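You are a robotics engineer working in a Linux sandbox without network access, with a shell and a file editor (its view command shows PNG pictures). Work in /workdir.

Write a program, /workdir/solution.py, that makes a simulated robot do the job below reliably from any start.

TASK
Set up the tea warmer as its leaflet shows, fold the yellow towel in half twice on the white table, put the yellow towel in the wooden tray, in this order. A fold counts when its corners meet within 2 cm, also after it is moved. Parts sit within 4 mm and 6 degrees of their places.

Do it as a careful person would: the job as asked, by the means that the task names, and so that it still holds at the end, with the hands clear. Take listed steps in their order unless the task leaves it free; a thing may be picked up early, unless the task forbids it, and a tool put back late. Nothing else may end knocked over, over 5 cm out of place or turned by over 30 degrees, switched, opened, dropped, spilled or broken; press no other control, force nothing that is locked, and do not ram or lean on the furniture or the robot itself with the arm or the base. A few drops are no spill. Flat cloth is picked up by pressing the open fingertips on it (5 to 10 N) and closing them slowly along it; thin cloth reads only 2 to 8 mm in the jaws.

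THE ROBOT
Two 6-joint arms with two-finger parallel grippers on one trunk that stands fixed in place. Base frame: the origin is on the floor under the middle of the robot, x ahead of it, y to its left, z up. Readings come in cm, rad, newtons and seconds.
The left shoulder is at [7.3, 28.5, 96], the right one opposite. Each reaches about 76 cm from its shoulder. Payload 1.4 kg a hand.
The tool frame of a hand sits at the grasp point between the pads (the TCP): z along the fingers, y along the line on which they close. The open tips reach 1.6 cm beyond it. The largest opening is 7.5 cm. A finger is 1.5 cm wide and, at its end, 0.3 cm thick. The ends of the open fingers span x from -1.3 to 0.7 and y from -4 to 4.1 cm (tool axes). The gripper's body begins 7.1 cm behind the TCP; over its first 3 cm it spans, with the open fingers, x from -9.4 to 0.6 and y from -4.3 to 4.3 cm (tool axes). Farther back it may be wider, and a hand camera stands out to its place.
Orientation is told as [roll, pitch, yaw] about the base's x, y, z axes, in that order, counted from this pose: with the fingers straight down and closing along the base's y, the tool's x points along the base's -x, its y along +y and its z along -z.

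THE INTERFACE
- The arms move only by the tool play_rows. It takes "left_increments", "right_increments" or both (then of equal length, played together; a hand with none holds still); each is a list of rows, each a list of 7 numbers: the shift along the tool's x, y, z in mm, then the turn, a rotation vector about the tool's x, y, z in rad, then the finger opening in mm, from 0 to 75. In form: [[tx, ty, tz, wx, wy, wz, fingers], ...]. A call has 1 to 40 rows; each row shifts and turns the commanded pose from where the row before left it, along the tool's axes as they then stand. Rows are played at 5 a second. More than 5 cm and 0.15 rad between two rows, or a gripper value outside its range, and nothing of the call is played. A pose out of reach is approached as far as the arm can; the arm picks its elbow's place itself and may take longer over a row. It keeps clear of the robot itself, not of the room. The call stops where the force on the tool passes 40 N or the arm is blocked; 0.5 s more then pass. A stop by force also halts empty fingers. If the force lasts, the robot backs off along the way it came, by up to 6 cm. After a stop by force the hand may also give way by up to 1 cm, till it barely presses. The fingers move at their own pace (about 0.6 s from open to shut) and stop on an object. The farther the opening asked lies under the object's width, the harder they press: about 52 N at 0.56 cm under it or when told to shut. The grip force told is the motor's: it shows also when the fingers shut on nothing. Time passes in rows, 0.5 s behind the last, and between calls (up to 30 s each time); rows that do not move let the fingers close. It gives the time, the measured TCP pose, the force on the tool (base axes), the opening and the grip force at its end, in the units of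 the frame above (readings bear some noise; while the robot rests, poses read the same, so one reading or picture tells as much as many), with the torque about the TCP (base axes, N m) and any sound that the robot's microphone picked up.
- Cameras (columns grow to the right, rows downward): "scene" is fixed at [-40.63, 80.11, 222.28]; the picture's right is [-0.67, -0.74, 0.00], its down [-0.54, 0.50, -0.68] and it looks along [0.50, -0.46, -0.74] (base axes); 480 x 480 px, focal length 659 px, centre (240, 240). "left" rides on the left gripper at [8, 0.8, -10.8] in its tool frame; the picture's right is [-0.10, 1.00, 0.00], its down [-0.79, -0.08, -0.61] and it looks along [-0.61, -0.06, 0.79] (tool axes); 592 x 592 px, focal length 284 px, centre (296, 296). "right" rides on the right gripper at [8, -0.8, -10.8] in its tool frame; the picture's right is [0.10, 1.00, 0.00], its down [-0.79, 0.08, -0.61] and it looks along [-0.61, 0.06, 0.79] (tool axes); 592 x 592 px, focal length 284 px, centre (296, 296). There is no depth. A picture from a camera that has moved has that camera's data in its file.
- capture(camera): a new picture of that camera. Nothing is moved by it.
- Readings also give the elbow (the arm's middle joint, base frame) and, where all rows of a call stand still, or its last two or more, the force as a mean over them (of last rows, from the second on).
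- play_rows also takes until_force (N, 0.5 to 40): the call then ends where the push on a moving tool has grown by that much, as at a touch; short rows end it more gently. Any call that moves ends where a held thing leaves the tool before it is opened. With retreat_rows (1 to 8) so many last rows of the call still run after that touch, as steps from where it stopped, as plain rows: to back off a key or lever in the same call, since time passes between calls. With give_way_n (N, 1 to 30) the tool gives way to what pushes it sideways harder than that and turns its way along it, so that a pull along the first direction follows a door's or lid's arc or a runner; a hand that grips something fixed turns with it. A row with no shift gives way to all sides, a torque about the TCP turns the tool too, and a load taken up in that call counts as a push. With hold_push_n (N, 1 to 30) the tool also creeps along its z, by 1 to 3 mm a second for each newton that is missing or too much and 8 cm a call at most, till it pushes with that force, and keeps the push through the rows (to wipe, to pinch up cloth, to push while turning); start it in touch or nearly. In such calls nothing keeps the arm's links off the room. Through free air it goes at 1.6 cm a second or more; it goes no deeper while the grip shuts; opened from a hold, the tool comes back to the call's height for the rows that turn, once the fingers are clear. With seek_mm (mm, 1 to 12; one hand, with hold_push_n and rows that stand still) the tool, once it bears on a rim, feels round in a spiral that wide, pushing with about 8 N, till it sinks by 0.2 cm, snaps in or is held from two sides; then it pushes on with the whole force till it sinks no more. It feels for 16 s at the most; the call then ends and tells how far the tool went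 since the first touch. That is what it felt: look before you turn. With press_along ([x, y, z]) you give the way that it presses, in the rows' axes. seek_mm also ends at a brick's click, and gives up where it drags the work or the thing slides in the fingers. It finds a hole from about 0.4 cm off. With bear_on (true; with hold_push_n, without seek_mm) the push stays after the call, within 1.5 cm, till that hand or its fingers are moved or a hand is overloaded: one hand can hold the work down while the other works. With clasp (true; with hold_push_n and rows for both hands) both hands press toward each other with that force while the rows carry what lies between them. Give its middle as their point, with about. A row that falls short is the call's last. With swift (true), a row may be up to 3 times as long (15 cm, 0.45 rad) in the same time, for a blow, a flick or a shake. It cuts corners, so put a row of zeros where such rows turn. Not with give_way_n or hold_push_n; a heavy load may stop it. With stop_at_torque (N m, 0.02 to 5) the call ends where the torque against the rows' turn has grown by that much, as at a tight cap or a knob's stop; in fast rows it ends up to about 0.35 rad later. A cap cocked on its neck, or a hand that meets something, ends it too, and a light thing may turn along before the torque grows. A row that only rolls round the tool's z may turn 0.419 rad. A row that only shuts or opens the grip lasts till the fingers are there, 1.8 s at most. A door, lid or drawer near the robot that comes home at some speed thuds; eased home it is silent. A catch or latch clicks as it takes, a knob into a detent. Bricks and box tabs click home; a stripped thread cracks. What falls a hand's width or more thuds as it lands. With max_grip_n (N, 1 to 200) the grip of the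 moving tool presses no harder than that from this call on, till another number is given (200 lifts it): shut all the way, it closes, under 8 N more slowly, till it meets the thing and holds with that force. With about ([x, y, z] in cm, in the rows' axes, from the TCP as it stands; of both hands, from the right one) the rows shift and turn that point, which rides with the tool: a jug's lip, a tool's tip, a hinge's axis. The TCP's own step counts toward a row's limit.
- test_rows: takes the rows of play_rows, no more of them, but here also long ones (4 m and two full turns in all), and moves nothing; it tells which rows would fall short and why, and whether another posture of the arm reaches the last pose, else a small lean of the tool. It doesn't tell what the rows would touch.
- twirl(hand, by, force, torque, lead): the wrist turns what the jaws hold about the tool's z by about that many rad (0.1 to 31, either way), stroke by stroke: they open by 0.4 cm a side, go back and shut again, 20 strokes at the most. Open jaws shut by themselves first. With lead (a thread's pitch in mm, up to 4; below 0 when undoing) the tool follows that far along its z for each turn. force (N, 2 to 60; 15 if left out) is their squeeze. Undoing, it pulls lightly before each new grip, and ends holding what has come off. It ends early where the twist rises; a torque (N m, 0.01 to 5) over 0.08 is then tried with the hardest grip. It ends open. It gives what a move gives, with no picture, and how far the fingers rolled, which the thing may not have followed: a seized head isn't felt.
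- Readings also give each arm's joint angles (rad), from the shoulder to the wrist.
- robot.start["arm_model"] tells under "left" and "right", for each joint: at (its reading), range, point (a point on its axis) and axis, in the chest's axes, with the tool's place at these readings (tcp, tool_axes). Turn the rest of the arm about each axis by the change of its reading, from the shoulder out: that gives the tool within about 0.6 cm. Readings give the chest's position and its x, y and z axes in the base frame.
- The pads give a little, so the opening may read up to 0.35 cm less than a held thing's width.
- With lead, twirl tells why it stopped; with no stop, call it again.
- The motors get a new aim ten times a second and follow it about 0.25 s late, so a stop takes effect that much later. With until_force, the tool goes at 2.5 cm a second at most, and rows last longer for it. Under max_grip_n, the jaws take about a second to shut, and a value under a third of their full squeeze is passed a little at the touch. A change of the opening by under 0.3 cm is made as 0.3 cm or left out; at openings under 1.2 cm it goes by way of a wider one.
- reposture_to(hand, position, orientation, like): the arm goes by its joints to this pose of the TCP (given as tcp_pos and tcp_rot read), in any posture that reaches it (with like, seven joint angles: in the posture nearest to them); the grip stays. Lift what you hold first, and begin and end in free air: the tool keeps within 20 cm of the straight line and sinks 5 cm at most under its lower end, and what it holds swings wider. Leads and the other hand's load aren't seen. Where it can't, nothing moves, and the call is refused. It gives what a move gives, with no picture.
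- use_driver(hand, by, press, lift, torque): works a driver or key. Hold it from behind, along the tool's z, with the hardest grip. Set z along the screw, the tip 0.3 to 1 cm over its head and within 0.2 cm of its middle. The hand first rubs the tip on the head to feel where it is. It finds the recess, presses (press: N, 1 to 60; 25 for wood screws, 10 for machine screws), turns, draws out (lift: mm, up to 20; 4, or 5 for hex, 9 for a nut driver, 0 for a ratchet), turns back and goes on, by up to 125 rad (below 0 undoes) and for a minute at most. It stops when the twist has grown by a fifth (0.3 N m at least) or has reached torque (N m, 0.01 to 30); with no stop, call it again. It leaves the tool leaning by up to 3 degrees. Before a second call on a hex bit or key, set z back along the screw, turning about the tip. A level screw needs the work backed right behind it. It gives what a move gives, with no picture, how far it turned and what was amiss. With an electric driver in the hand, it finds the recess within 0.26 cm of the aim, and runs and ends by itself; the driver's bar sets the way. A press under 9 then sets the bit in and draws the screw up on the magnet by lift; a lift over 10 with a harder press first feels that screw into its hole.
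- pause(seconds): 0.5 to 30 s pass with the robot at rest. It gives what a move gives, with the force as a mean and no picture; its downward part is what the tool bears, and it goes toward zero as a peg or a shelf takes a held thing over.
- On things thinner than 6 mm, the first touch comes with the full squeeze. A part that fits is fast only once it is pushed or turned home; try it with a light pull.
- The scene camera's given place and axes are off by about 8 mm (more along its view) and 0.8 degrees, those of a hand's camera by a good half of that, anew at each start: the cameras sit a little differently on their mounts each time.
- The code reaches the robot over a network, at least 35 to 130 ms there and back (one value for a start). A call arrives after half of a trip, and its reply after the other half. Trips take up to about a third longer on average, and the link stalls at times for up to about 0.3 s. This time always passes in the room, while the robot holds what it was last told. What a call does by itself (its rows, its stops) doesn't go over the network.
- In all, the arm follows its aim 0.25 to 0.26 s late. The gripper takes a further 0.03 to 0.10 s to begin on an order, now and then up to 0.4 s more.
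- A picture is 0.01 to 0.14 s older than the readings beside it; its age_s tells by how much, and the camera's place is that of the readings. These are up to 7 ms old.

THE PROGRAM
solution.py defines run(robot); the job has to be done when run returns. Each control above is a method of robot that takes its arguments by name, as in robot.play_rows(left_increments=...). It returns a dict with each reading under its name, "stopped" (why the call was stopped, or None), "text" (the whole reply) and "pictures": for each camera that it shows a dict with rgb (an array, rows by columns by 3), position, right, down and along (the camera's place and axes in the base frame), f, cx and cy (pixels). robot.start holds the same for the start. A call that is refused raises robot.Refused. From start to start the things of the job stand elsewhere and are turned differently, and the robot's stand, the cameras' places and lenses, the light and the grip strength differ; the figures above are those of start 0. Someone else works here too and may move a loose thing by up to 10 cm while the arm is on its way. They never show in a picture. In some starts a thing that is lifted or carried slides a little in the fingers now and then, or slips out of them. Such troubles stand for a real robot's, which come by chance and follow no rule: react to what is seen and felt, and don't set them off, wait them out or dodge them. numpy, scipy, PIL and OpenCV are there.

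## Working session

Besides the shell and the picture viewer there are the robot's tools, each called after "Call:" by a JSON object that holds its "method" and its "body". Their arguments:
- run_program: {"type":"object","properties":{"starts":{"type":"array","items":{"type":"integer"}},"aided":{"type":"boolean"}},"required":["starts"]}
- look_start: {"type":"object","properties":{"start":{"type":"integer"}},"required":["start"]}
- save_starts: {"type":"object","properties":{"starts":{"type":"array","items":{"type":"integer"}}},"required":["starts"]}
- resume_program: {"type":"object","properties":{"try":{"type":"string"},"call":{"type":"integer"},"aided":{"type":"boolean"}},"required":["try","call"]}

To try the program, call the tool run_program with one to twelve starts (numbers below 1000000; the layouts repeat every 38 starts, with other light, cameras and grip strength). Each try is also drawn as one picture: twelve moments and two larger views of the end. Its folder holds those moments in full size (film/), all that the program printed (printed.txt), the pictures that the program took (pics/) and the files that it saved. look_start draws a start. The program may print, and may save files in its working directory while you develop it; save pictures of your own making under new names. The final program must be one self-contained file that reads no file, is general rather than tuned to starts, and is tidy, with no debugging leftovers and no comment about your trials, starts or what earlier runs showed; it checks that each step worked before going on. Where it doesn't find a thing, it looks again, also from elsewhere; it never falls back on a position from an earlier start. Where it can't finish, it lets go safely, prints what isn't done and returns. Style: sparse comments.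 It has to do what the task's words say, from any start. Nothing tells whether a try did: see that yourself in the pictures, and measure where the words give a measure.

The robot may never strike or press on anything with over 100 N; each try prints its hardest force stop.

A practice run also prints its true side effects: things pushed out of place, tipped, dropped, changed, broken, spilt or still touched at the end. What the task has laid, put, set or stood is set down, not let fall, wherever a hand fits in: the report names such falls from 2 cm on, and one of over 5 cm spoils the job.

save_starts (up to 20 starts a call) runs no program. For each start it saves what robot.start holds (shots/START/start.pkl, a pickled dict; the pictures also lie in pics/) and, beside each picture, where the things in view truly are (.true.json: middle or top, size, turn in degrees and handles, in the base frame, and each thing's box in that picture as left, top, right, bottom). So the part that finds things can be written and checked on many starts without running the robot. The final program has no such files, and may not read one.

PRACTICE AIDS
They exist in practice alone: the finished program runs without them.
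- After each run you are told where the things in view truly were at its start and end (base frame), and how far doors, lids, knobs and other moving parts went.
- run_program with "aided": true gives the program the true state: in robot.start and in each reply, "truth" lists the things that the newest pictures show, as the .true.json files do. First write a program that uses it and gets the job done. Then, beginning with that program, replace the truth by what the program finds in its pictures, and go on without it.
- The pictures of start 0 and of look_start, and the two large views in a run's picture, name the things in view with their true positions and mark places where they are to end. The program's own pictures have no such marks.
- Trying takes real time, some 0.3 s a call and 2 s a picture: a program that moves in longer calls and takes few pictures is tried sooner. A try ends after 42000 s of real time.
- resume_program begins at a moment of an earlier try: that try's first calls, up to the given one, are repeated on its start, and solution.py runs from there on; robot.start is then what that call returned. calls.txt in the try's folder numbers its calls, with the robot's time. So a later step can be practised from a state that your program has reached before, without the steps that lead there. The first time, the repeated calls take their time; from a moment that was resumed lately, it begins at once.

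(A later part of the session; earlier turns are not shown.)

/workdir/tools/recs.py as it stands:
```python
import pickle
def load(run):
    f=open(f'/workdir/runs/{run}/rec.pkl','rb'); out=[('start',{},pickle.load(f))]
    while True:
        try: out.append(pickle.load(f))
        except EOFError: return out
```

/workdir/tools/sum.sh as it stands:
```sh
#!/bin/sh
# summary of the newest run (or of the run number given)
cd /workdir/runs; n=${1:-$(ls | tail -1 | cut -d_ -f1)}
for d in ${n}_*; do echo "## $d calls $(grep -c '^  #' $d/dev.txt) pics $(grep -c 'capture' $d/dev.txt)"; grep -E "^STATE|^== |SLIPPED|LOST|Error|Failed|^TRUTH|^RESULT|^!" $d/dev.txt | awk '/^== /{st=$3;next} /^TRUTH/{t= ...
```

Call:
{"method": "run_program", "body": {"starts": [2,14,3], "aided": true}}

```text
start 2: the program ran to its end; ended at 158 s after 93 calls; force stops 0; side effects: none; picture: runs/035_start2/film.png
truly, at the start (base frame, cm): green tea warmer middle [54.0, -24.5, 76.5], turned -45.0 degrees; tealight middle [42.3, -26.7, 74.8], turned -85.0 degrees; cross grate middle [37.0, -39.5, 74.6], turned -41.0 degrees; green teapot middle [51.7, -51.4, 78.4], turned -172.0 degrees; ginger piece middle [34.2, -28.8, 74.8], turned -87.0 degrees; steel infuser middle [51.6, -36.6, 77.0], turned -94.0 degrees; blooming tea ball middle [39.9, -19.5, 76.0], turned -99.0 degrees; green teapot lid middle [35.8, -56.7, 75.9], turned -76.0 degrees; yellow towel middle [51.5, 2.9, 74.1], its own corners [[35.4, 21.2, 74.2], [36.6, -15.0, 74.3], [66.7, -14.9, 74.1], [65.5, 21.4, 74.1]], 100% lying open; white table top [56.5, -8.0, 74.0], turned -90.0 degrees; towel tray top [52.9, 33.0, 74.5], turned -1.0 degrees; little dish middle [39.9, -19.5, 74.6], turned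 -99.0 degrees; gingerbread roof middle [31.5, -80.5, 75.2], turned 0.0 degrees; lower tree half middle [45.5, -76.1, 78.7], turned -90.0 degrees; gingerbread fence middle [40.5, -80.5, 76.9], turned -90.0 degrees; wooden tray middle [52.9, 33.0, 75.2], turned -1.0 degrees
truly, at the end (base frame, cm): green tea warmer middle [54.0, -24.5, 76.5], turned -45.0 degrees; tealight middle [42.3, -26.7, 74.8], turned -85.0 degrees; cross grate middle [37.0, -39.5, 74.6], turned -41.0 degrees; green teapot middle [51.7, -51.4, 78.4], turned -172.0 degrees; ginger piece middle [34.2, -28.8, 74.8], turned -87.0 degrees; steel infuser middle [51.6, -36.6, 77.0], turned -94.0 degrees; blooming tea ball middle [39.9, -19.5, 76.0], turned -99.0 degrees; green teapot lid middle [35.8, -56.7, 75.9], turned -76.0 degrees; yellow towel middle [43.0, 9.3, 74.8], its own corners [[38.4, 4.6, 74.1], [38.2, 0.7, 75.8], [38.3, -1.8, 74.1], [40.1, 3.9, 74.1]], 27% lying open; white table top [56.5, -8.0, 74.0], turned -90.0 degrees; towel tray top [52.9, 33.0, 74.5], turned -1.0 degrees; wooden tray middle [52.9, 33.0, 75.2], turned -1.0 degrees; little dish middle [39.9, -19.5, 74.6], turned -99.0 degrees

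start 14: the program ran to its end; ended at 156 s after 94 calls; force stops 0; side effects: none; picture: runs/035_start14/film.png
truly, at the start (base frame, cm): green tea warmer middle [59.0, -34.5, 76.5], turned -45.0 degrees; tealight middle [46.3, -37.3, 74.8], turned -87.0 degrees; cross grate middle [43.6, -50.5, 74.6], turned -55.0 degrees; green teapot middle [58.9, -57.0, 78.4], turned 180.0 degrees; ginger piece middle [39.8, -37.5, 74.8], turned -94.0 degrees; steel infuser middle [61.5, -45.6, 77.0], turned -91.0 degrees; blooming tea ball middle [43.3, -29.8, 76.0], turned -103.0 degrees; green teapot lid middle [43.6, -65.8, 75.9], turned -176.0 degrees; yellow towel middle [56.5, -7.1, 74.1], its own corners [[40.4, 11.2, 74.2], [41.6, -25.0, 74.3], [71.7, -24.9, 74.1], [70.5, 11.4, 74.1]], 100% lying open; white table top [61.5, -18.0, 74.0], turned -90.0 degrees; towel tray top [56.5, 23.5, 74.5], turned 0.0 degrees; little dish middle [43.3, -29.8, 74.6], turned -103.0 degrees; wooden tray middle [56.5, 23.5, 75.2], turned 0.0 degrees
truly, at the end (base frame, cm): green tea warmer middle [59.0, -34.5, 76.5], turned -45.0 degrees; tealight middle [46.3, -37.3, 74.8], turned -87.0 degrees; cross grate middle [43.6, -50.5, 74.6], turned -55.0 degrees; green teapot middle [58.9, -57.0, 78.4], turned 180.0 degrees; ginger piece middle [39.8, -37.5, 74.8], turned -94.0 degrees; steel infuser middle [61.5, -45.6, 77.0], turned -91.0 degrees; blooming tea ball middle [43.3, -29.8, 76.0], turned -103.0 degrees; green teapot lid middle [43.6, -65.8, 75.9], turned -176.0 degrees; yellow towel middle [47.0, -2.7, 75.0], its own corners [[43.1, -9.1, 74.1], [40.3, -10.9, 74.8], [41.8, -14.2, 74.1], [43.0, -8.0, 74.1]], 26% lying open; white table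 top [61.5, -18.0, 74.0], turned -90.0 degrees; towel tray top [56.5, 23.5, 74.5], turned 0.0 degrees; wooden tray middle [56.5, 23.5, 75.2], turned 0.0 degrees; little dish middle [43.3, -29.8, 74.6], turned -103.0 degrees

start 3: the program ran to its end; ended at 186 s after 117 calls; force stops 0; side effects: none; picture: runs/035_start3/film.png
truly, at the start (base frame, cm): green tea warmer middle [54.0, -14.5, 76.5], turned -45.0 degrees; tealight middle [42.5, -18.0, 74.8], turned -90.0 degrees; cross grate middle [37.4, -28.3, 74.6], turned -44.0 degrees; green teapot middle [51.9, -40.8, 78.4], turned -180.0 degrees; ginger piece middle [34.5, -17.2, 74.8], turned -96.0 degrees; steel infuser middle [58.7, -29.3, 77.0], turned -81.0 degrees; blooming tea ball middle [37.7, -10.7, 76.0], turned -82.0 degrees; green teapot lid middle [36.0, -44.1, 75.9], turned -56.0 degrees; yellow towel middle [51.5, 12.9, 74.1], its own corners [[35.4, 31.2, 74.2], [36.6, -5.0, 74.3], [66.7, -4.9, 74.1], [65.5, 31.4, 74.1]], 100% lying open; white table top [56.5, 2.0, 74.0], turned -90.0 degrees; towel tray top [53.4, 43.7, 74.5], turned -1.0 degrees; little dish middle [37.7, -10.7, 74.6], turned -82.0 degrees
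truly, at the end (base frame, cm): green tea warmer middle [54.0, -14.5, 76.5], turned -45.0 degrees; tealight middle [42.5, -18.0, 74.8], turned -90.0 degrees; cross grate middle [37.4, -28.3, 74.6], turned -44.0 degrees; green teapot middle [51.9, -40.8, 78.4], turned -180.0 degrees; ginger piece middle [34.5, -17.2, 74.8], turned -96.0 degrees; steel infuser middle [58.7, -29.3, 77.0], turned -81.0 degrees; blooming tea ball middle [37.7, -10.7, 76.0], turned -82.0 degrees; green teapot lid middle [36.0, -44.1, 75.9], turned -56.0 degrees; yellow towel middle [42.1, 18.6, 74.9], its own corners [[33.8, 12.3, 74.1], [38.6, 9.7, 74.5], [38.4, 6.9, 74.1], [37.1, 10.1, 74.1]], 27% lying open; white table top [56.5, 2.0, 74.0], turned -90.0 degrees; towel tray top [53.4, 43.7, 74.5], turned -1.0 degrees; wooden tray middle [53.4, 43.7, 75.2], turned -1.0 degrees; little dish middle [37.7, -10.7, 74.6], turned -82.0 degrees; lower tree half middle [45.5, -66.1, 78.7], turned -90.0 degrees; gingerbread roof middle [31.5, -70.5, 75.2], turned 0.0 degrees; gingerbread fence middle [40.5, -70.5, 76.9], turned -90.0 degrees
```

```bash
cd /workdir; tools/sum.sh | grep -v "STATE\|press"; python tools/pm.py 8 230 0,0,592,400 035_start2:62-150 035_start14:70-150 035_start3:70-150
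```

```text
## 035_start14 calls 101 pics 45
: RESULT variant ({}, {'force': 4, 'pace': 1})
: RESULT gathered 0.2 [ 3.8  0.1 -0.2  0.6 -0.2  0.5 -0.9  0.5] top 75.5
: RESULT gathered 0.2 [ 0.1  0.   3.1  0.4 -0.4 -0.3  0.3 -0.3] top 76.0
: RESULT hang 49 [37.5 -5.5 28.3] [0.2, 0.2]  [ -1.5  17.7  25.5  -0.5 -17.5  26.5  -0.7 -18.4   2.5  -2.   16.2   2.6]
: RESULT hang 52 [58.3 -5.  10.7] [0.2, 0.2]  [ -1.3  18.1   9.   -0.3 -17.2   8.5 -18.7 -18.9   0.1 -20.   17.3   0.1]
: RESULT hang 57 [49.7 -6.6  3.9] [0.2, 0.2]  [  0.7  18.    2.6  -2.4 -17.4   2.  -11.7 -17.9   0.1  -9.9  18.3   0.1]
: RESULT hang 62 [43.7 -6.5  1.9] [0.2, 0.2]  [  1.2  18.1   0.1  -1.4 -17.6   0.4  -6.  -18.    0.1  -4.3  17.9   0.1]
: RESULT hang 65 [43.3 -6.5  1.1] [0.2, 0.2]  [  1.2  18.1   0.2  -2.5 -16.4   1.4  -5.7 -17.9   0.1  -3.9  17.9   0.1]
: RESULT hang 68 [40.8 -6.5  0.7] [5.03, 5.02] opened [  4.   18.    0.3  -1.7 -16.8   0.8  -3.2 -17.9   0.1  -1.2  18.    0.1]
: RESULT hang 71 [40.5 -6.5  5.5] [5.03, 5.02]  [  4.4  17.9   0.2  -1.5 -16.8   0.7  -2.9 -17.9   0.1  -0.9  18.    0.1]
: RESULT fold1 # 74 0-3 [ 5.3 -0.1  0.1] 1-2 [1.4 1.1 0.6] top 76.3 open 0.52
: RESULT open corners [ 39.3  11.3  37.6 -24.8] [39.52 11.45] [ 37.7 -24.8] [ 44.9  11.4  39.  -23.3  37.6 -24.4  39.6  11.5]
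: RESULT gathered 0.31 2.7 [ 0.1 -3.  -0.7  3.6  0.2  1.2  0.3 -2.8]
: RESULT hang 87 [ 45.  -15.5  18.7] [0.31]  [-1.5  1.9  2.1 -2.2 -1.8  2.8 -0.6 -3.3  0.1 -2.4  0.7  1.4]
: RESULT hang 89 [46.5  3.7  1.5] [0.31]  [ -3.4 -12.8   0.1  -6.2 -14.6   0.8  -4.7 -17.9   0.1  -3.5 -11.7   0.2]
: RESULT hang 92 [46.3  7.3  5.7] [2.99]  [ -3.2 -16.4   0.1  -6.  -18.2   0.8  -4.5 -21.5   0.1  -3.3 -15.3   0.1]
: RESULT fold2 # 94 0-3 [ 0.1 -1.1  0. ] 1-2 [-1.5  3.3  0.7] 0-1 [ 2.8  1.8 -0.7] 3-2 [1.2 6.2 0. ] max 6.3 top 77.6 open 0.26

## 035_start2 calls 100 pics 45
: RESULT variant ({}, {})
: RESULT gathered 0.19 [ 3.4  0.3 -0.3  0.7 -0.3  0.7 -1.   0.6] top 75.5
: RESULT gathered 0.19 [ 0.   0.   3.1  0.4 -0.7 -0.5  0.4 -0.5] top 75.8
: RESULT hang 48 [32.9  4.3 28.5] [0.19, 0.19]  [ -2.1  18.2  26.7  -0.9 -17.   26.2   0.  -17.5   2.3   0.9  17.6   3.4]
: RESULT hang 51 [54.2  4.4 10.7] [0.19, 0.19]  [ -2.1  18.7   9.4  -1.2 -16.6   8.7 -20.4 -18.1   0.1 -20.8  18.2   0.1]
: RESULT hang 56 [44.7  3.4  3.7] [0.19, 0.19]  [  0.   18.2   2.2  -3.2 -16.7   2.2 -12.3 -17.4   0.1 -10.1  18.8   0.1]
: RESULT hang 61 [39.1  3.7  2.2] [0.19, 0.19]  [ -0.8  18.4   0.8  -2.4 -17.1   0.5  -6.8 -17.7   0.1  -4.5  18.5   0.1]
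: RESULT hang 64 [39.   3.5  0.9] [0.19, 0.19]  [ -0.9  18.5   0.2  -2.2 -16.8   0.2  -6.9 -17.4   0.1  -4.3  18.7   0.1]
: RESULT hang 67 [36.2  3.5  0.6] [4.97, 5.0] opened [ -0.7  18.3   0.3  -2.6 -16.6   0.3  -4.3 -17.4   0.1  -1.5  18.7   0.1]
: RESULT hang 70 [36.1  3.5  5.5] [4.97, 5.0]  [ -0.6  18.3   0.3  -2.5 -16.6   0.3  -4.2 -17.4   0.1  -1.4  18.7   0.1]
: RESULT fold1 # 73 0-3 [ 0.8 -0.4  0.2] 1-2 [1.7 0.8 0.2] top 75.9 open 0.53
: RESULT open corners [ 35.7  21.7  32.4 -14.1] [35.71 21.69] [ 32.25 -14.13] [ 35.5  21.8  33.6 -13.1  31.9 -13.9  34.7  22.2]
: RESULT gathered 0.68 8.8 [ 3.5 -2.1  0.4  3.6  0.7  2.   3.4 -2.4]
: RESULT hang 86 [40.  -5.7 18.9] [0.38]  [ 0.8  2.4  2.3 -0.5 -0.3  3.5 -0.4 -0.3  0.2  0.8  1.6  2. ]
: RESULT hang 88 [42.2 13.9  1.3] [0.38]  [ -3.8  -9.3   0.1  -4.  -13.2   1.8  -3.9 -15.7   0.1  -2.1 -10.    0.1]
: RESULT hang 91 [42.3 17.3  5.8] [2.97]  [ -3.9 -12.7   0.1  -4.1 -16.6   1.8  -4.  -19.1   0.1  -2.2 -13.4   0.1]
: RESULT fold2 # 93 0-3 [-1.7  0.7  0. ] 1-2 [-0.1  2.5  1.7] 0-1 [ 0.2  3.9 -1.7] 3-2 [1.8 5.7 0. ] max 6.4 top 78.2 open 0.27

## 035_start3 calls 124 pics 50
: RESULT variant ({'opening': 3.5, 'pleat': 1}, {'strokes': (7.5, 5)})
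: RESULT gathered 0.2 [ 2.8  0.3 -0.3  0.6 -0.4  0.8 -1.3  0.7] top 75.4
: RESULT gathered 0.0 [ 0.   0.   2.   0.4 -0.1 -0.1  0.1 -0.1] top 76.0
: RESULT gathered 0.22 [ 0.   0.   2.5  0.2 -0.2 -0.1  0.1 -0.1] top 76.0
: RESULT hang 60 [32.8 15.7 29.6] [0.2, 0.22]  [ -2.   16.8  27.7   0.1 -18.   26.5   0.1 -18.9   3.1  -3.3  16.1   3.9]
: RESULT hang 63 [53.5 16.2 11.6] [0.2, 0.22]  [ -1.2  16.7  10.3  -0.4 -18.1   9.1 -18.5 -20.7   0.1 -19.7  15.6   0.1]
: RESULT hang 68 [43.9 14.7  3.9] [0.2, 0.22]  [ -3.4  16.9   2.1   1.5 -18.6   2.3  -8.9 -19.2   0.1  -9.7  17.1   0.1]
: RESULT hang 73 [38.6 14.9  1.9] [0.2, 0.22]  [ -2.   17.    0.4   1.3 -18.8   0.2  -3.6 -19.3   0.1  -4.4  16.9   0.1]
: RESULT hang 76 [38.5 14.8  1.3] [0.2, 0.22]  [ -1.5  16.9   0.4   1.7 -18.7   0.3  -3.3 -19.1   0.1  -4.   16.9   0.1]
: RESULT hang 79 [36.  14.4  0.8] [4.0, 4.05] opened [  0.   16.6   0.3   4.3 -18.9   0.3  -0.9 -19.4   0.1  -1.8  16.7   0.1]
: RESULT hang 82 [35.8 14.4  5.5] [4.0, 4.03]  [  0.2  16.6   0.3   4.5 -18.9   0.3  -0.7 -19.4   0.1  -1.6  16.8   0.1]
: RESULT fold1 # 85 0-3 [ 1.8 -0.2  0.2] 1-2 [5.2 0.5 0.2] top 75.8 open 0.5
: RESULT open corners [33.7 31.4 35.4 -5. ] [33.92 31.53] [35.34 -4.93] [36.  31.  40.3 -4.5 35.1 -5.  34.2 31.2]
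: RESULT gathered 1.33 1.9 [ 1.  -1.9  0.5  2.6  1.   1.1  0.9 -1.6]
: RESULT gathered 0.31 0.9 [ 0.7 -2.  -0.1  1.3  0.4  0.4  0.7 -2. ]
: RESULT hang 110 [41.9  6.8 18.2] [0.31]  [-5.3  0.6  3.2 -1.6 -1.6  3.7 -3.3 -2.6  0.5 -4.4 -1.9  2.8]
: RESULT hang 112 [41.2 24.6  1.2] [0.31]  [ -7.4 -12.3   0.1  -2.4 -14.9   0.7  -2.8 -17.7   0.1  -4.1 -14.6   0.1]
: RESULT hang 115 [40.9 28.   5.6] [2.99]  [ -7.1 -15.7   0.1  -2.3 -18.3   0.5  -2.5 -21.1   0.1  -3.8 -17.9   0.1]
: RESULT fold2 # 117 0-3 [-3.3  2.2  0. ] 1-2 [0.2 2.8 0.4] 0-1 [-4.8  2.6 -0.4] 3-2 [-1.3  3.2  0. ] max 7.1 top 77.6 open 0.27
```

View /workdir/view/m.png

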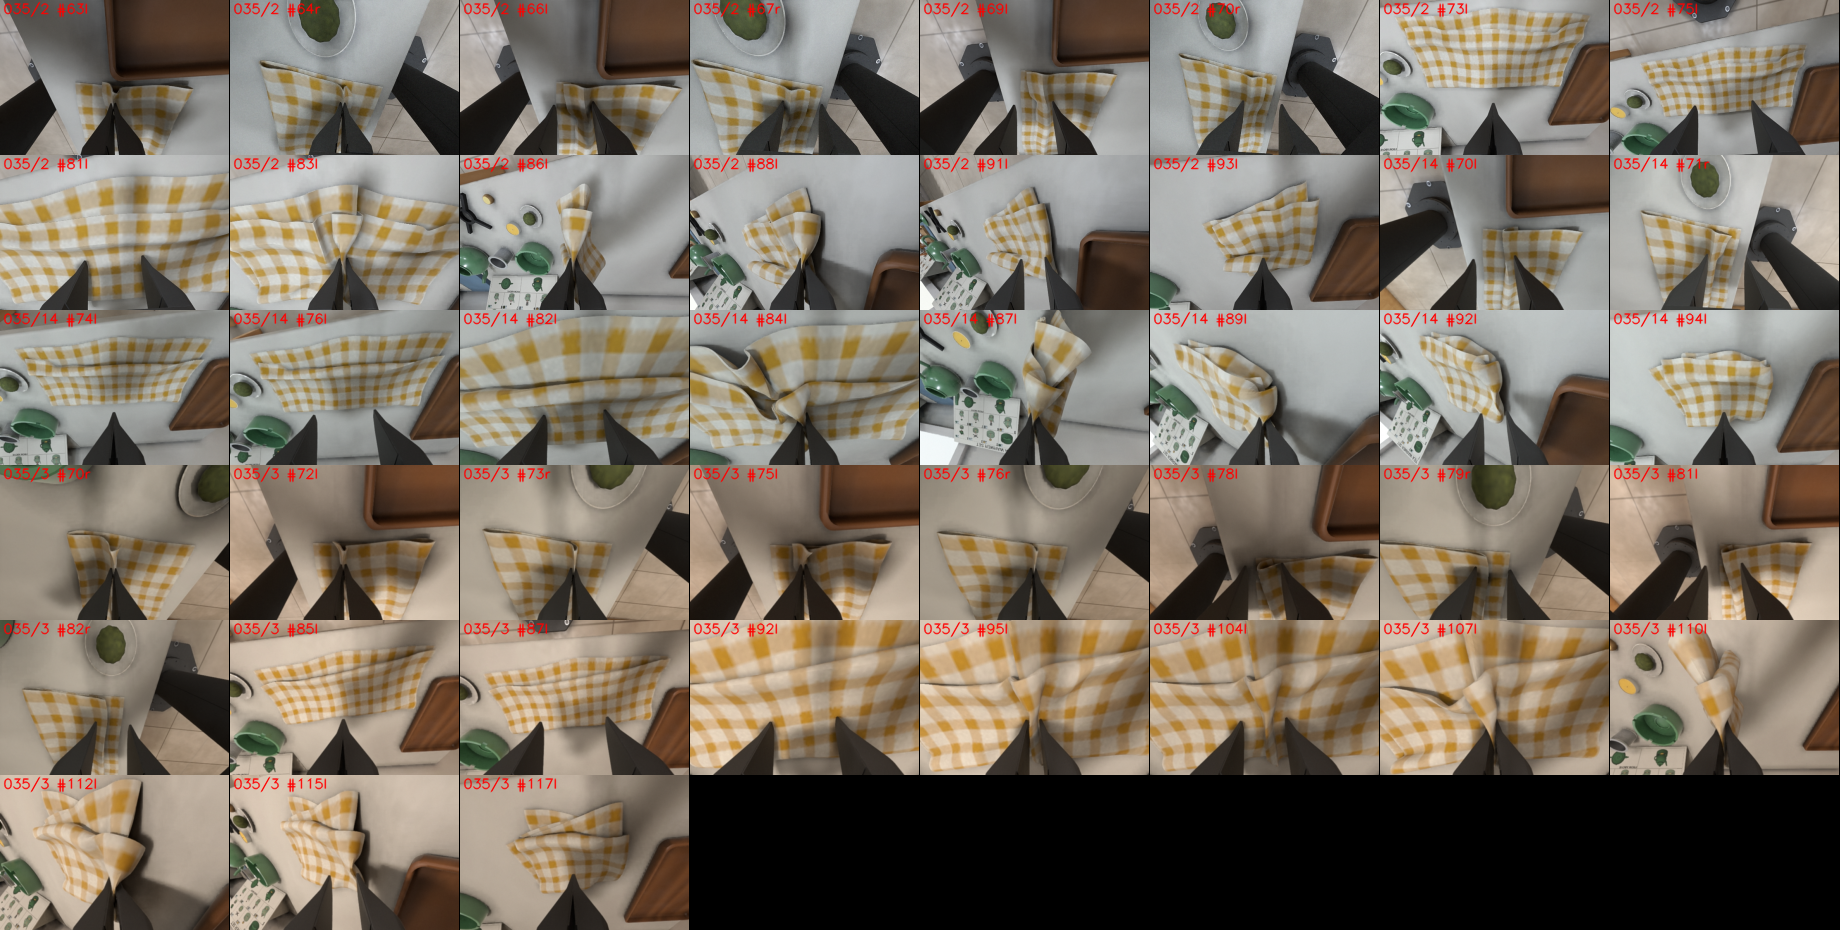

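```bash
cd /workdir && ls && wc -l src/*.py dev/*.py && cat src/g_towel.py
```

```text
__pycache__
dev
pics
runs
shots
solution.py
src
start0
tools
view
   228 src/a_core.py
   180 src/b_shapes.py
   409 src/c_vision.py
   142 src/d_motion.py
   318 src/e_tea.py
    72 src/f_cloth.py
   233 src/g_towel.py
     9 dev/a1.py
    13 dev/a2.py
    17 dev/a3.py
    29 dev/a4.py
    32 dev/b1.py
    23 dev/b2.py
    14 dev/c1.py
    16 dev/c2.py
    20 dev/f1.py
    42 dev/f2.py
   177 dev/fit0.py
    24 dev/g1.py
    10 dev/g2.py
    18 dev/g3.py
    19 dev/g4.py
    32 dev/lab.py
    34 dev/lib0.py
    65 dev/rec.py
    12 dev/t1.py
    28 dev/t2.py
    15 dev/t3.py
    23 dev/t4.py
    21 dev/x1.py
    48 dev/x10.py
    71 dev/x11.py
    40 dev/x12.py
    15 dev/x13.py
    11 dev/x2.py
    21 dev/x3.py
    22 dev/x4.py
    19 dev/x5.py
    30 dev/x6.py
    14 dev/x7.py
     8 dev/x8.py
    44 dev/x9.py
    28 dev/x_simple.py
  2646 total


# ---------------------------------------------------------------- the towel

TOWEL_SEARCH_POSES = [(42, 28, 101, 0, 20), (44, 16, 98, -25, 25), (38, 2, 98, -30, 15), (38, 34, 96, 25, 15),
                      (48, 40, 98, 10, 30), (30, 20, 100, 0, 0)]
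PRESS = 10


def tip_pose(tip, *angles):
    return aim(tip - aim(0, *angles)[:3, :3] @ FINGERTIP, *angles)


def tip_of(arm):
    return apply(arm.pose, FINGERTIP)


def on_table(p, height=0.0):
    return np.r_[p[:2], TABLE + height]


def bearing_of(v):
    return np.degrees(np.arctan2(v[1], v[0]))


def leftward(v):
    return v[::-1] * [-1, 1]


def ordered(corners):
    return corners[[np.argmax(corners @ way) for way in ((-1, 1), (-1, -1), (1, -1), (1, 1))]]


class Towel:
    def __init__(self, worker):
        self.worker, self.world, self.tray = worker, worker.world, worker.things['tray']
        self.left, self.right = worker.arms
        self.corners = None

    # -- seeing

    def see(self, arm, height=0.15):
        view = self.worker.look(arm)
        if arm is self.left and (self.tray.pose is None or self.tray in view.lost and view.sizes[self.tray] > 60):
            self.world.find(view, arm, self.tray, (25, 0), (78, 68))
        hiding = [thing for thing in self.world.known() if thing.colour != 'white']
        plan = Plan(view, self.world.rendering(view, arm, hiding)[1] == 0, TABLE + height)
        debug_plan(self, plan)
        return plan

    def find(self):
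        arm, largest_area = self.left, 0
        for distance, yaw in ((42, -45), (34, -20)):
            self.worker.travel(arm, self.worker.viewpoint(arm, self.worker.things['warmer'].pose[:3, 3] + 7 * UP, distance, yaw))
            self.worker.look(arm)
        for count, (x, y, z, yaw, lean) in enumerate(TOWEL_SEARCH_POSES):
            if count >= 4 and self.tray.pose is not None and self.corners is not None:
                return
            self.worker.travel(arm, aim((x, y, z), yaw, lean))
            plan = self.see(arm)
            arm.opening = 0.0
            if plan.cloth.sum() > max(largest_area, 3000):
                self.corners, largest_area = plan.box(), plan.cloth.sum()
        if self.tray.pose is None or self.corners is None:
            raise Failed('cannot find the ' + ('tray' if self.tray.pose is None else 'towel'))

    def survey(self, height=0.15):
        """Measures the towel's outline from above."""
        arm = self.left
        arm.opening = 0.0
        for yaw in (0, -20, 20, 0):
            self.worker.travel(arm, self.worker.overview(arm, np.insert(self.corners, 2, TABLE, axis=1), yaw))
            plan = self.see(arm, height)
            if plan.cloth.sum() < 3000:
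                self.find()
                continue
            self.corners = plan.box()
            corners = [plan.corner(self.corners, i) for i in range(4)]
            if all(corner is not None for corner in corners):
                self.corners = np.array(corners)
                debug_corners(self, 'survey')
                return plan
        raise Failed('cannot see the whole towel')

    # -- handling

    def press(self, arm, at, force=PRESS):
        worker = self.worker
        worker.move(arm, raised(at, 2.2), 2.5)
        worker.settle(arm, raised(at, 0.9), 0.15, 0.4, 3)
        worker.jaws(arm, *[arm.opening] * 10, hold_push_n=force, press_along=(-arm.pose[2, :3]).tolist())
        log('RESULT press', arm.side, self.worker.robot.n, (tip_of(arm) - apply(at, FINGERTIP)).round(1), np.degrees(gap(at, arm.pose)[3:]).round(1), arm.force[2])

    def ease(self, arm):
        """The arm is soft: this takes the push off without lifting it."""
        self.worker.move(arm, raised(arm.pose, np.clip(arm.force[2] / 4, 0.3, 2.5)), 1.0)

    def slide_jaws(self, arms, opening, outward=np.zeros(2), pace=3):
        """Shuts or opens the fingers slowly. Given the outer one's side, the inner one stays where it is."""
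        for _ in range(3):
            rows, count = {}, int(pace * max(abs(arm.width - opening) for arm in arms)) + 1
            for arm in arms:
                step = 10 * np.r_[outward, 0] @ arm.reading[:3, :3] * (opening - arm.width) / 2 / count
                widths = np.linspace(arm.width, opening, count + 1)[1:]
                rows[arm] = [[*map(float, step), 0, 0, 0, float(10 * w)] for w in widths] + [[0] * 6 + [10 * opening]] * 3
                arm.opening = opening
            if not self.worker.play(rows, max_grip_n=200):
                return

    def lean_for(self, arm, point, yaw):
        """The least lean with which the fingertips get there."""
        leans = np.arange(0, 41, 5)
        return leans[np.argmax(np.r_[arm.room([tip_pose(on_table(point, 1), yaw, lean) for lean in leans[:-1]]), 1] > 0.08)]

    def hover(self, arm, point, height, yaw, opening):
        arm.opening, lean = opening, self.lean_for(arm, point, yaw)
        self.worker.travel(arm, arm.within_reach([tip_pose(on_table(point, height), yaw, lean)], FINGERTIP)[0])
        return lean

    def carry(self, paths, speed):
        stopped = self.worker.follow({arm: arm.within_reach(path, FINGERTIP) for arm, path in paths.items()}, speed)
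        for arm in paths:
            debug_picture(self, arm)
        debug_hang(self, list(paths), stopped)

    def pleat(self, arm, index, outward, yaw, opening, flange, inset):
        """Gathers a pleat along an edge beside a corner and gives the corner's former place from the inner fingertip.

        The cloth only rises if both fingertips bear. After a miss it has moved with the lower one."""
        C, side, slope = self.corners, -leftward(outward) * arm.sign, 0.0
        for attempt in range(4):
            lean = self.hover(arm, C[index] - side * inset - outward * (flange + opening / 2), 5, yaw, opening)
            corner = self.see(arm).corner(C, index, 6.0)
            log('   corner', C[index], corner)
            if corner is None:
                raise Moved
            slope += 1.2 * np.sign((C[index] - corner) @ outward - 0.8) * (attempt > 0)
            C[index] = corner
            point = corner - side * inset - outward * (flange + opening / 2)
            self.press(arm, tip_pose(on_table(point, 0.15), yaw, lean, slope * np.sign(aim(0, yaw)[:2, 1] @ outward)))
            reach = corner - tip_of(arm)[:2] + outward * opening / 2
            debug_picture(self, arm); before = truth_of(self)[0]
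            self.slide_jaws([arm], 0.0, outward)
            debug_picture(self, arm)
            log('RESULT gathered', arm.width, (truth_of(self)[0] - before)[:, :2].ravel().round(1), 'top', truth_of(self)[1]['top_z'])
            self.ease(arm)
            if arm.width > 0.1:
                return reach
            self.worker.lift(arm, 3)
        raise Failed('cannot pinch the towel')

    def first_fold(self, opening=4.5, flange=1.0, inset=2.5, pleat=1.3, land=0.6):
        """Both hands lift the towel by its near edge, trail the other edge down in that place and set theirs on it."""
        worker, arms, C = self.worker, self.worker.arms, self.corners.copy()
        left = unit(C[0] - C[1])
        back, length = leftward(left), norm(C[3] + C[2] - C[1] - C[0]) / 2
        yaws = {arm: bearing_of(-back) - 90 * arm.sign for arm in arms}
        reach = {arm: self.pleat(arm, i, back, yaws[arm], opening, flange, inset) for i, arm in enumerate(arms)}
        starts = {arm: tip_of(arm)[:2] for arm in arms}
        free, half = length - flange - opening, length / 2

        def trail(steps, speed):
            self.carry({arm: [tip_pose(on_table(starts[arm] - back * (s + 1.5 - flange - opening) + left * y, z), yaws[arm]) for s, y, z in steps]
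                        for arm in arms}, speed)

        trail([(4, 0, 3), (5, 0, free / 2), (1, 0.5, free + 4), (-5, 1.3, free + 4)], 2.0)
        trail([(-4, 1.3, free + 0.5), (1, 1.3, free - 1), (6, 1.3, free - 4.6), (half + 1, 1.3, free + 0.7 - half)], 1.3)
        C -= back * np.array([[1.5], [1.5], [1.5 - half], [1.5 - half]])

        def approach(behind, height, speed):
            goals = {arm: C[i] - reach[arm] + back * (pleat - behind) for i, arm in enumerate(arms)}
            self.carry({arm: [tip_pose(on_table(goals[arm], height), yaws[arm], self.lean_for(arm, goals[arm], yaws[arm]))] for arm in arms}, speed)
            log('   landed', *[(tip_of(arm) - on_table(goals[arm])).round(1) for arm in arms])

        for behind, height in ((4, 4), (0.5, 2.0)):
            for i, arm in enumerate(arms):
                seen = self.see(arm).corner(C, i, 6.0)
                log('   low corner', C[i], seen)
                C[i] = C[i] if seen is None else seen
            approach(behind, height, 1.2)
        approach(0, land, 0.5)
        self.slide_jaws(arms, opening + 0.5, back, 1.5)
        for arm in arms:
            debug_picture(self, arm)
        debug_hang(self, arms, 'opened')
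        self.carry({arm: [raised(arm.pose, 5)] for arm in arms}, 1.5)
        self.corners = C
        worker.park(self.right)

    def lay(self, arm, way, length, end, floor=0.0, tilt=30):
        """Lifts the held ridge till the cloth hangs from it, and trails it down so that the fingertips end at that place."""
        axis, start = np.cross(UP, np.r_[way, 0]), arm.pose @ pose(FINGERTIP)

        def hand(point, height, tilt):
            return nudged(start, np.r_[on_table(point, height) - start[:3, 3], axis * np.radians(tilt)]) @ pose(-FINGERTIP)

        here, top = start[:2, 3], end - way * 1.3 * length
        self.carry({arm: [hand(here, 0.6 * length, 0), hand(here, length + 4 + floor, 0), hand(top, length + 4 + floor, 0)]}, 1.8)
        self.carry({arm: [hand(top + way * 1.3 * length * np.sin(a), 1.2 + floor + (length - 0.5) * np.cos(a), tilt * np.sin(a))
                          for a in np.radians((0, 20, 40, 55, 70, 90))]}, 1.0)

    def let_go(self, arm, forward, sweep=2.5, opening=3.0):
        """Opens the fingers and brushes the ridge over as they leave."""
        self.worker.jaws(arm, *[opening * s for s in (0.4, 0.7, 1, 1)])
        steps = np.c_[np.outer((sweep - 1, sweep, sweep + 1), forward), (0.3, 1.3, 5.0)]
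        self.carry({arm: [shifted(arm.pose, step) for step in steps]}, 1.0)

    def second_fold(self, strokes=(7.5,), hold=7.0, tilt=35, force=PRESS, pace=3, sweep=2.5):
        """One hand gathers a ridge across the strip, lifts it and lays the hanging towel down toward the tray."""
        worker, arm, C = self.worker, self.left, self.corners
        forward = -leftward(unit(C[0] - C[1]))
        self.hover(arm, (C[0] + C[1]) / 2 + forward * (hold - 3), 14, bearing_of(forward), strokes[0])
        plan = self.see(arm, 0.3)
        seen = [plan.corner(C, i) for i in (0, 1)]
        log('RESULT open corners', C[:2].ravel().round(1), seen[0], seen[1], truth_of(self)[0][:, :2].ravel())
        C[:2] = [C[i] if seen[i] is None else seen[i] for i in (0, 1)]
        left, half = unit(C[0] - C[1]), norm(C[0] - C[1]) / 2
        forward = -leftward(left)
        point, yaw = (C[0] + C[1]) / 2 + forward * hold, bearing_of(forward)
        lean = self.lean_for(arm, point, yaw)
        for count, opening in enumerate(strokes):
            if count:
                worker.move(arm, raised(arm.pose, 0.6), 1.0)
                self.slide_jaws([arm], opening, pace=1)
            self.press(arm, tip_pose(on_table(point, 0.3), yaw, lean), force)
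            debug_picture(self, arm); before = truth_of(self)[0]
            self.slide_jaws([arm], 0.0 if count == len(strokes) - 1 else 1.5, pace=pace)
            debug_picture(self, arm); log('RESULT gathered', arm.width, arm.force[2], (truth_of(self)[0] - before)[:, :2].ravel().round(1))
            self.ease(arm)
        length = half - sum(strokes) / 2 + len(strokes)
        self.lay(arm, left, length, point + left * (half - 7), 0, tilt)
        self.let_go(arm, left, sweep)
        self.corners = np.array([C[0], (C[0] + C[1]) / 2, (C[2] + C[3]) / 2, C[3]]) - left * 4
```

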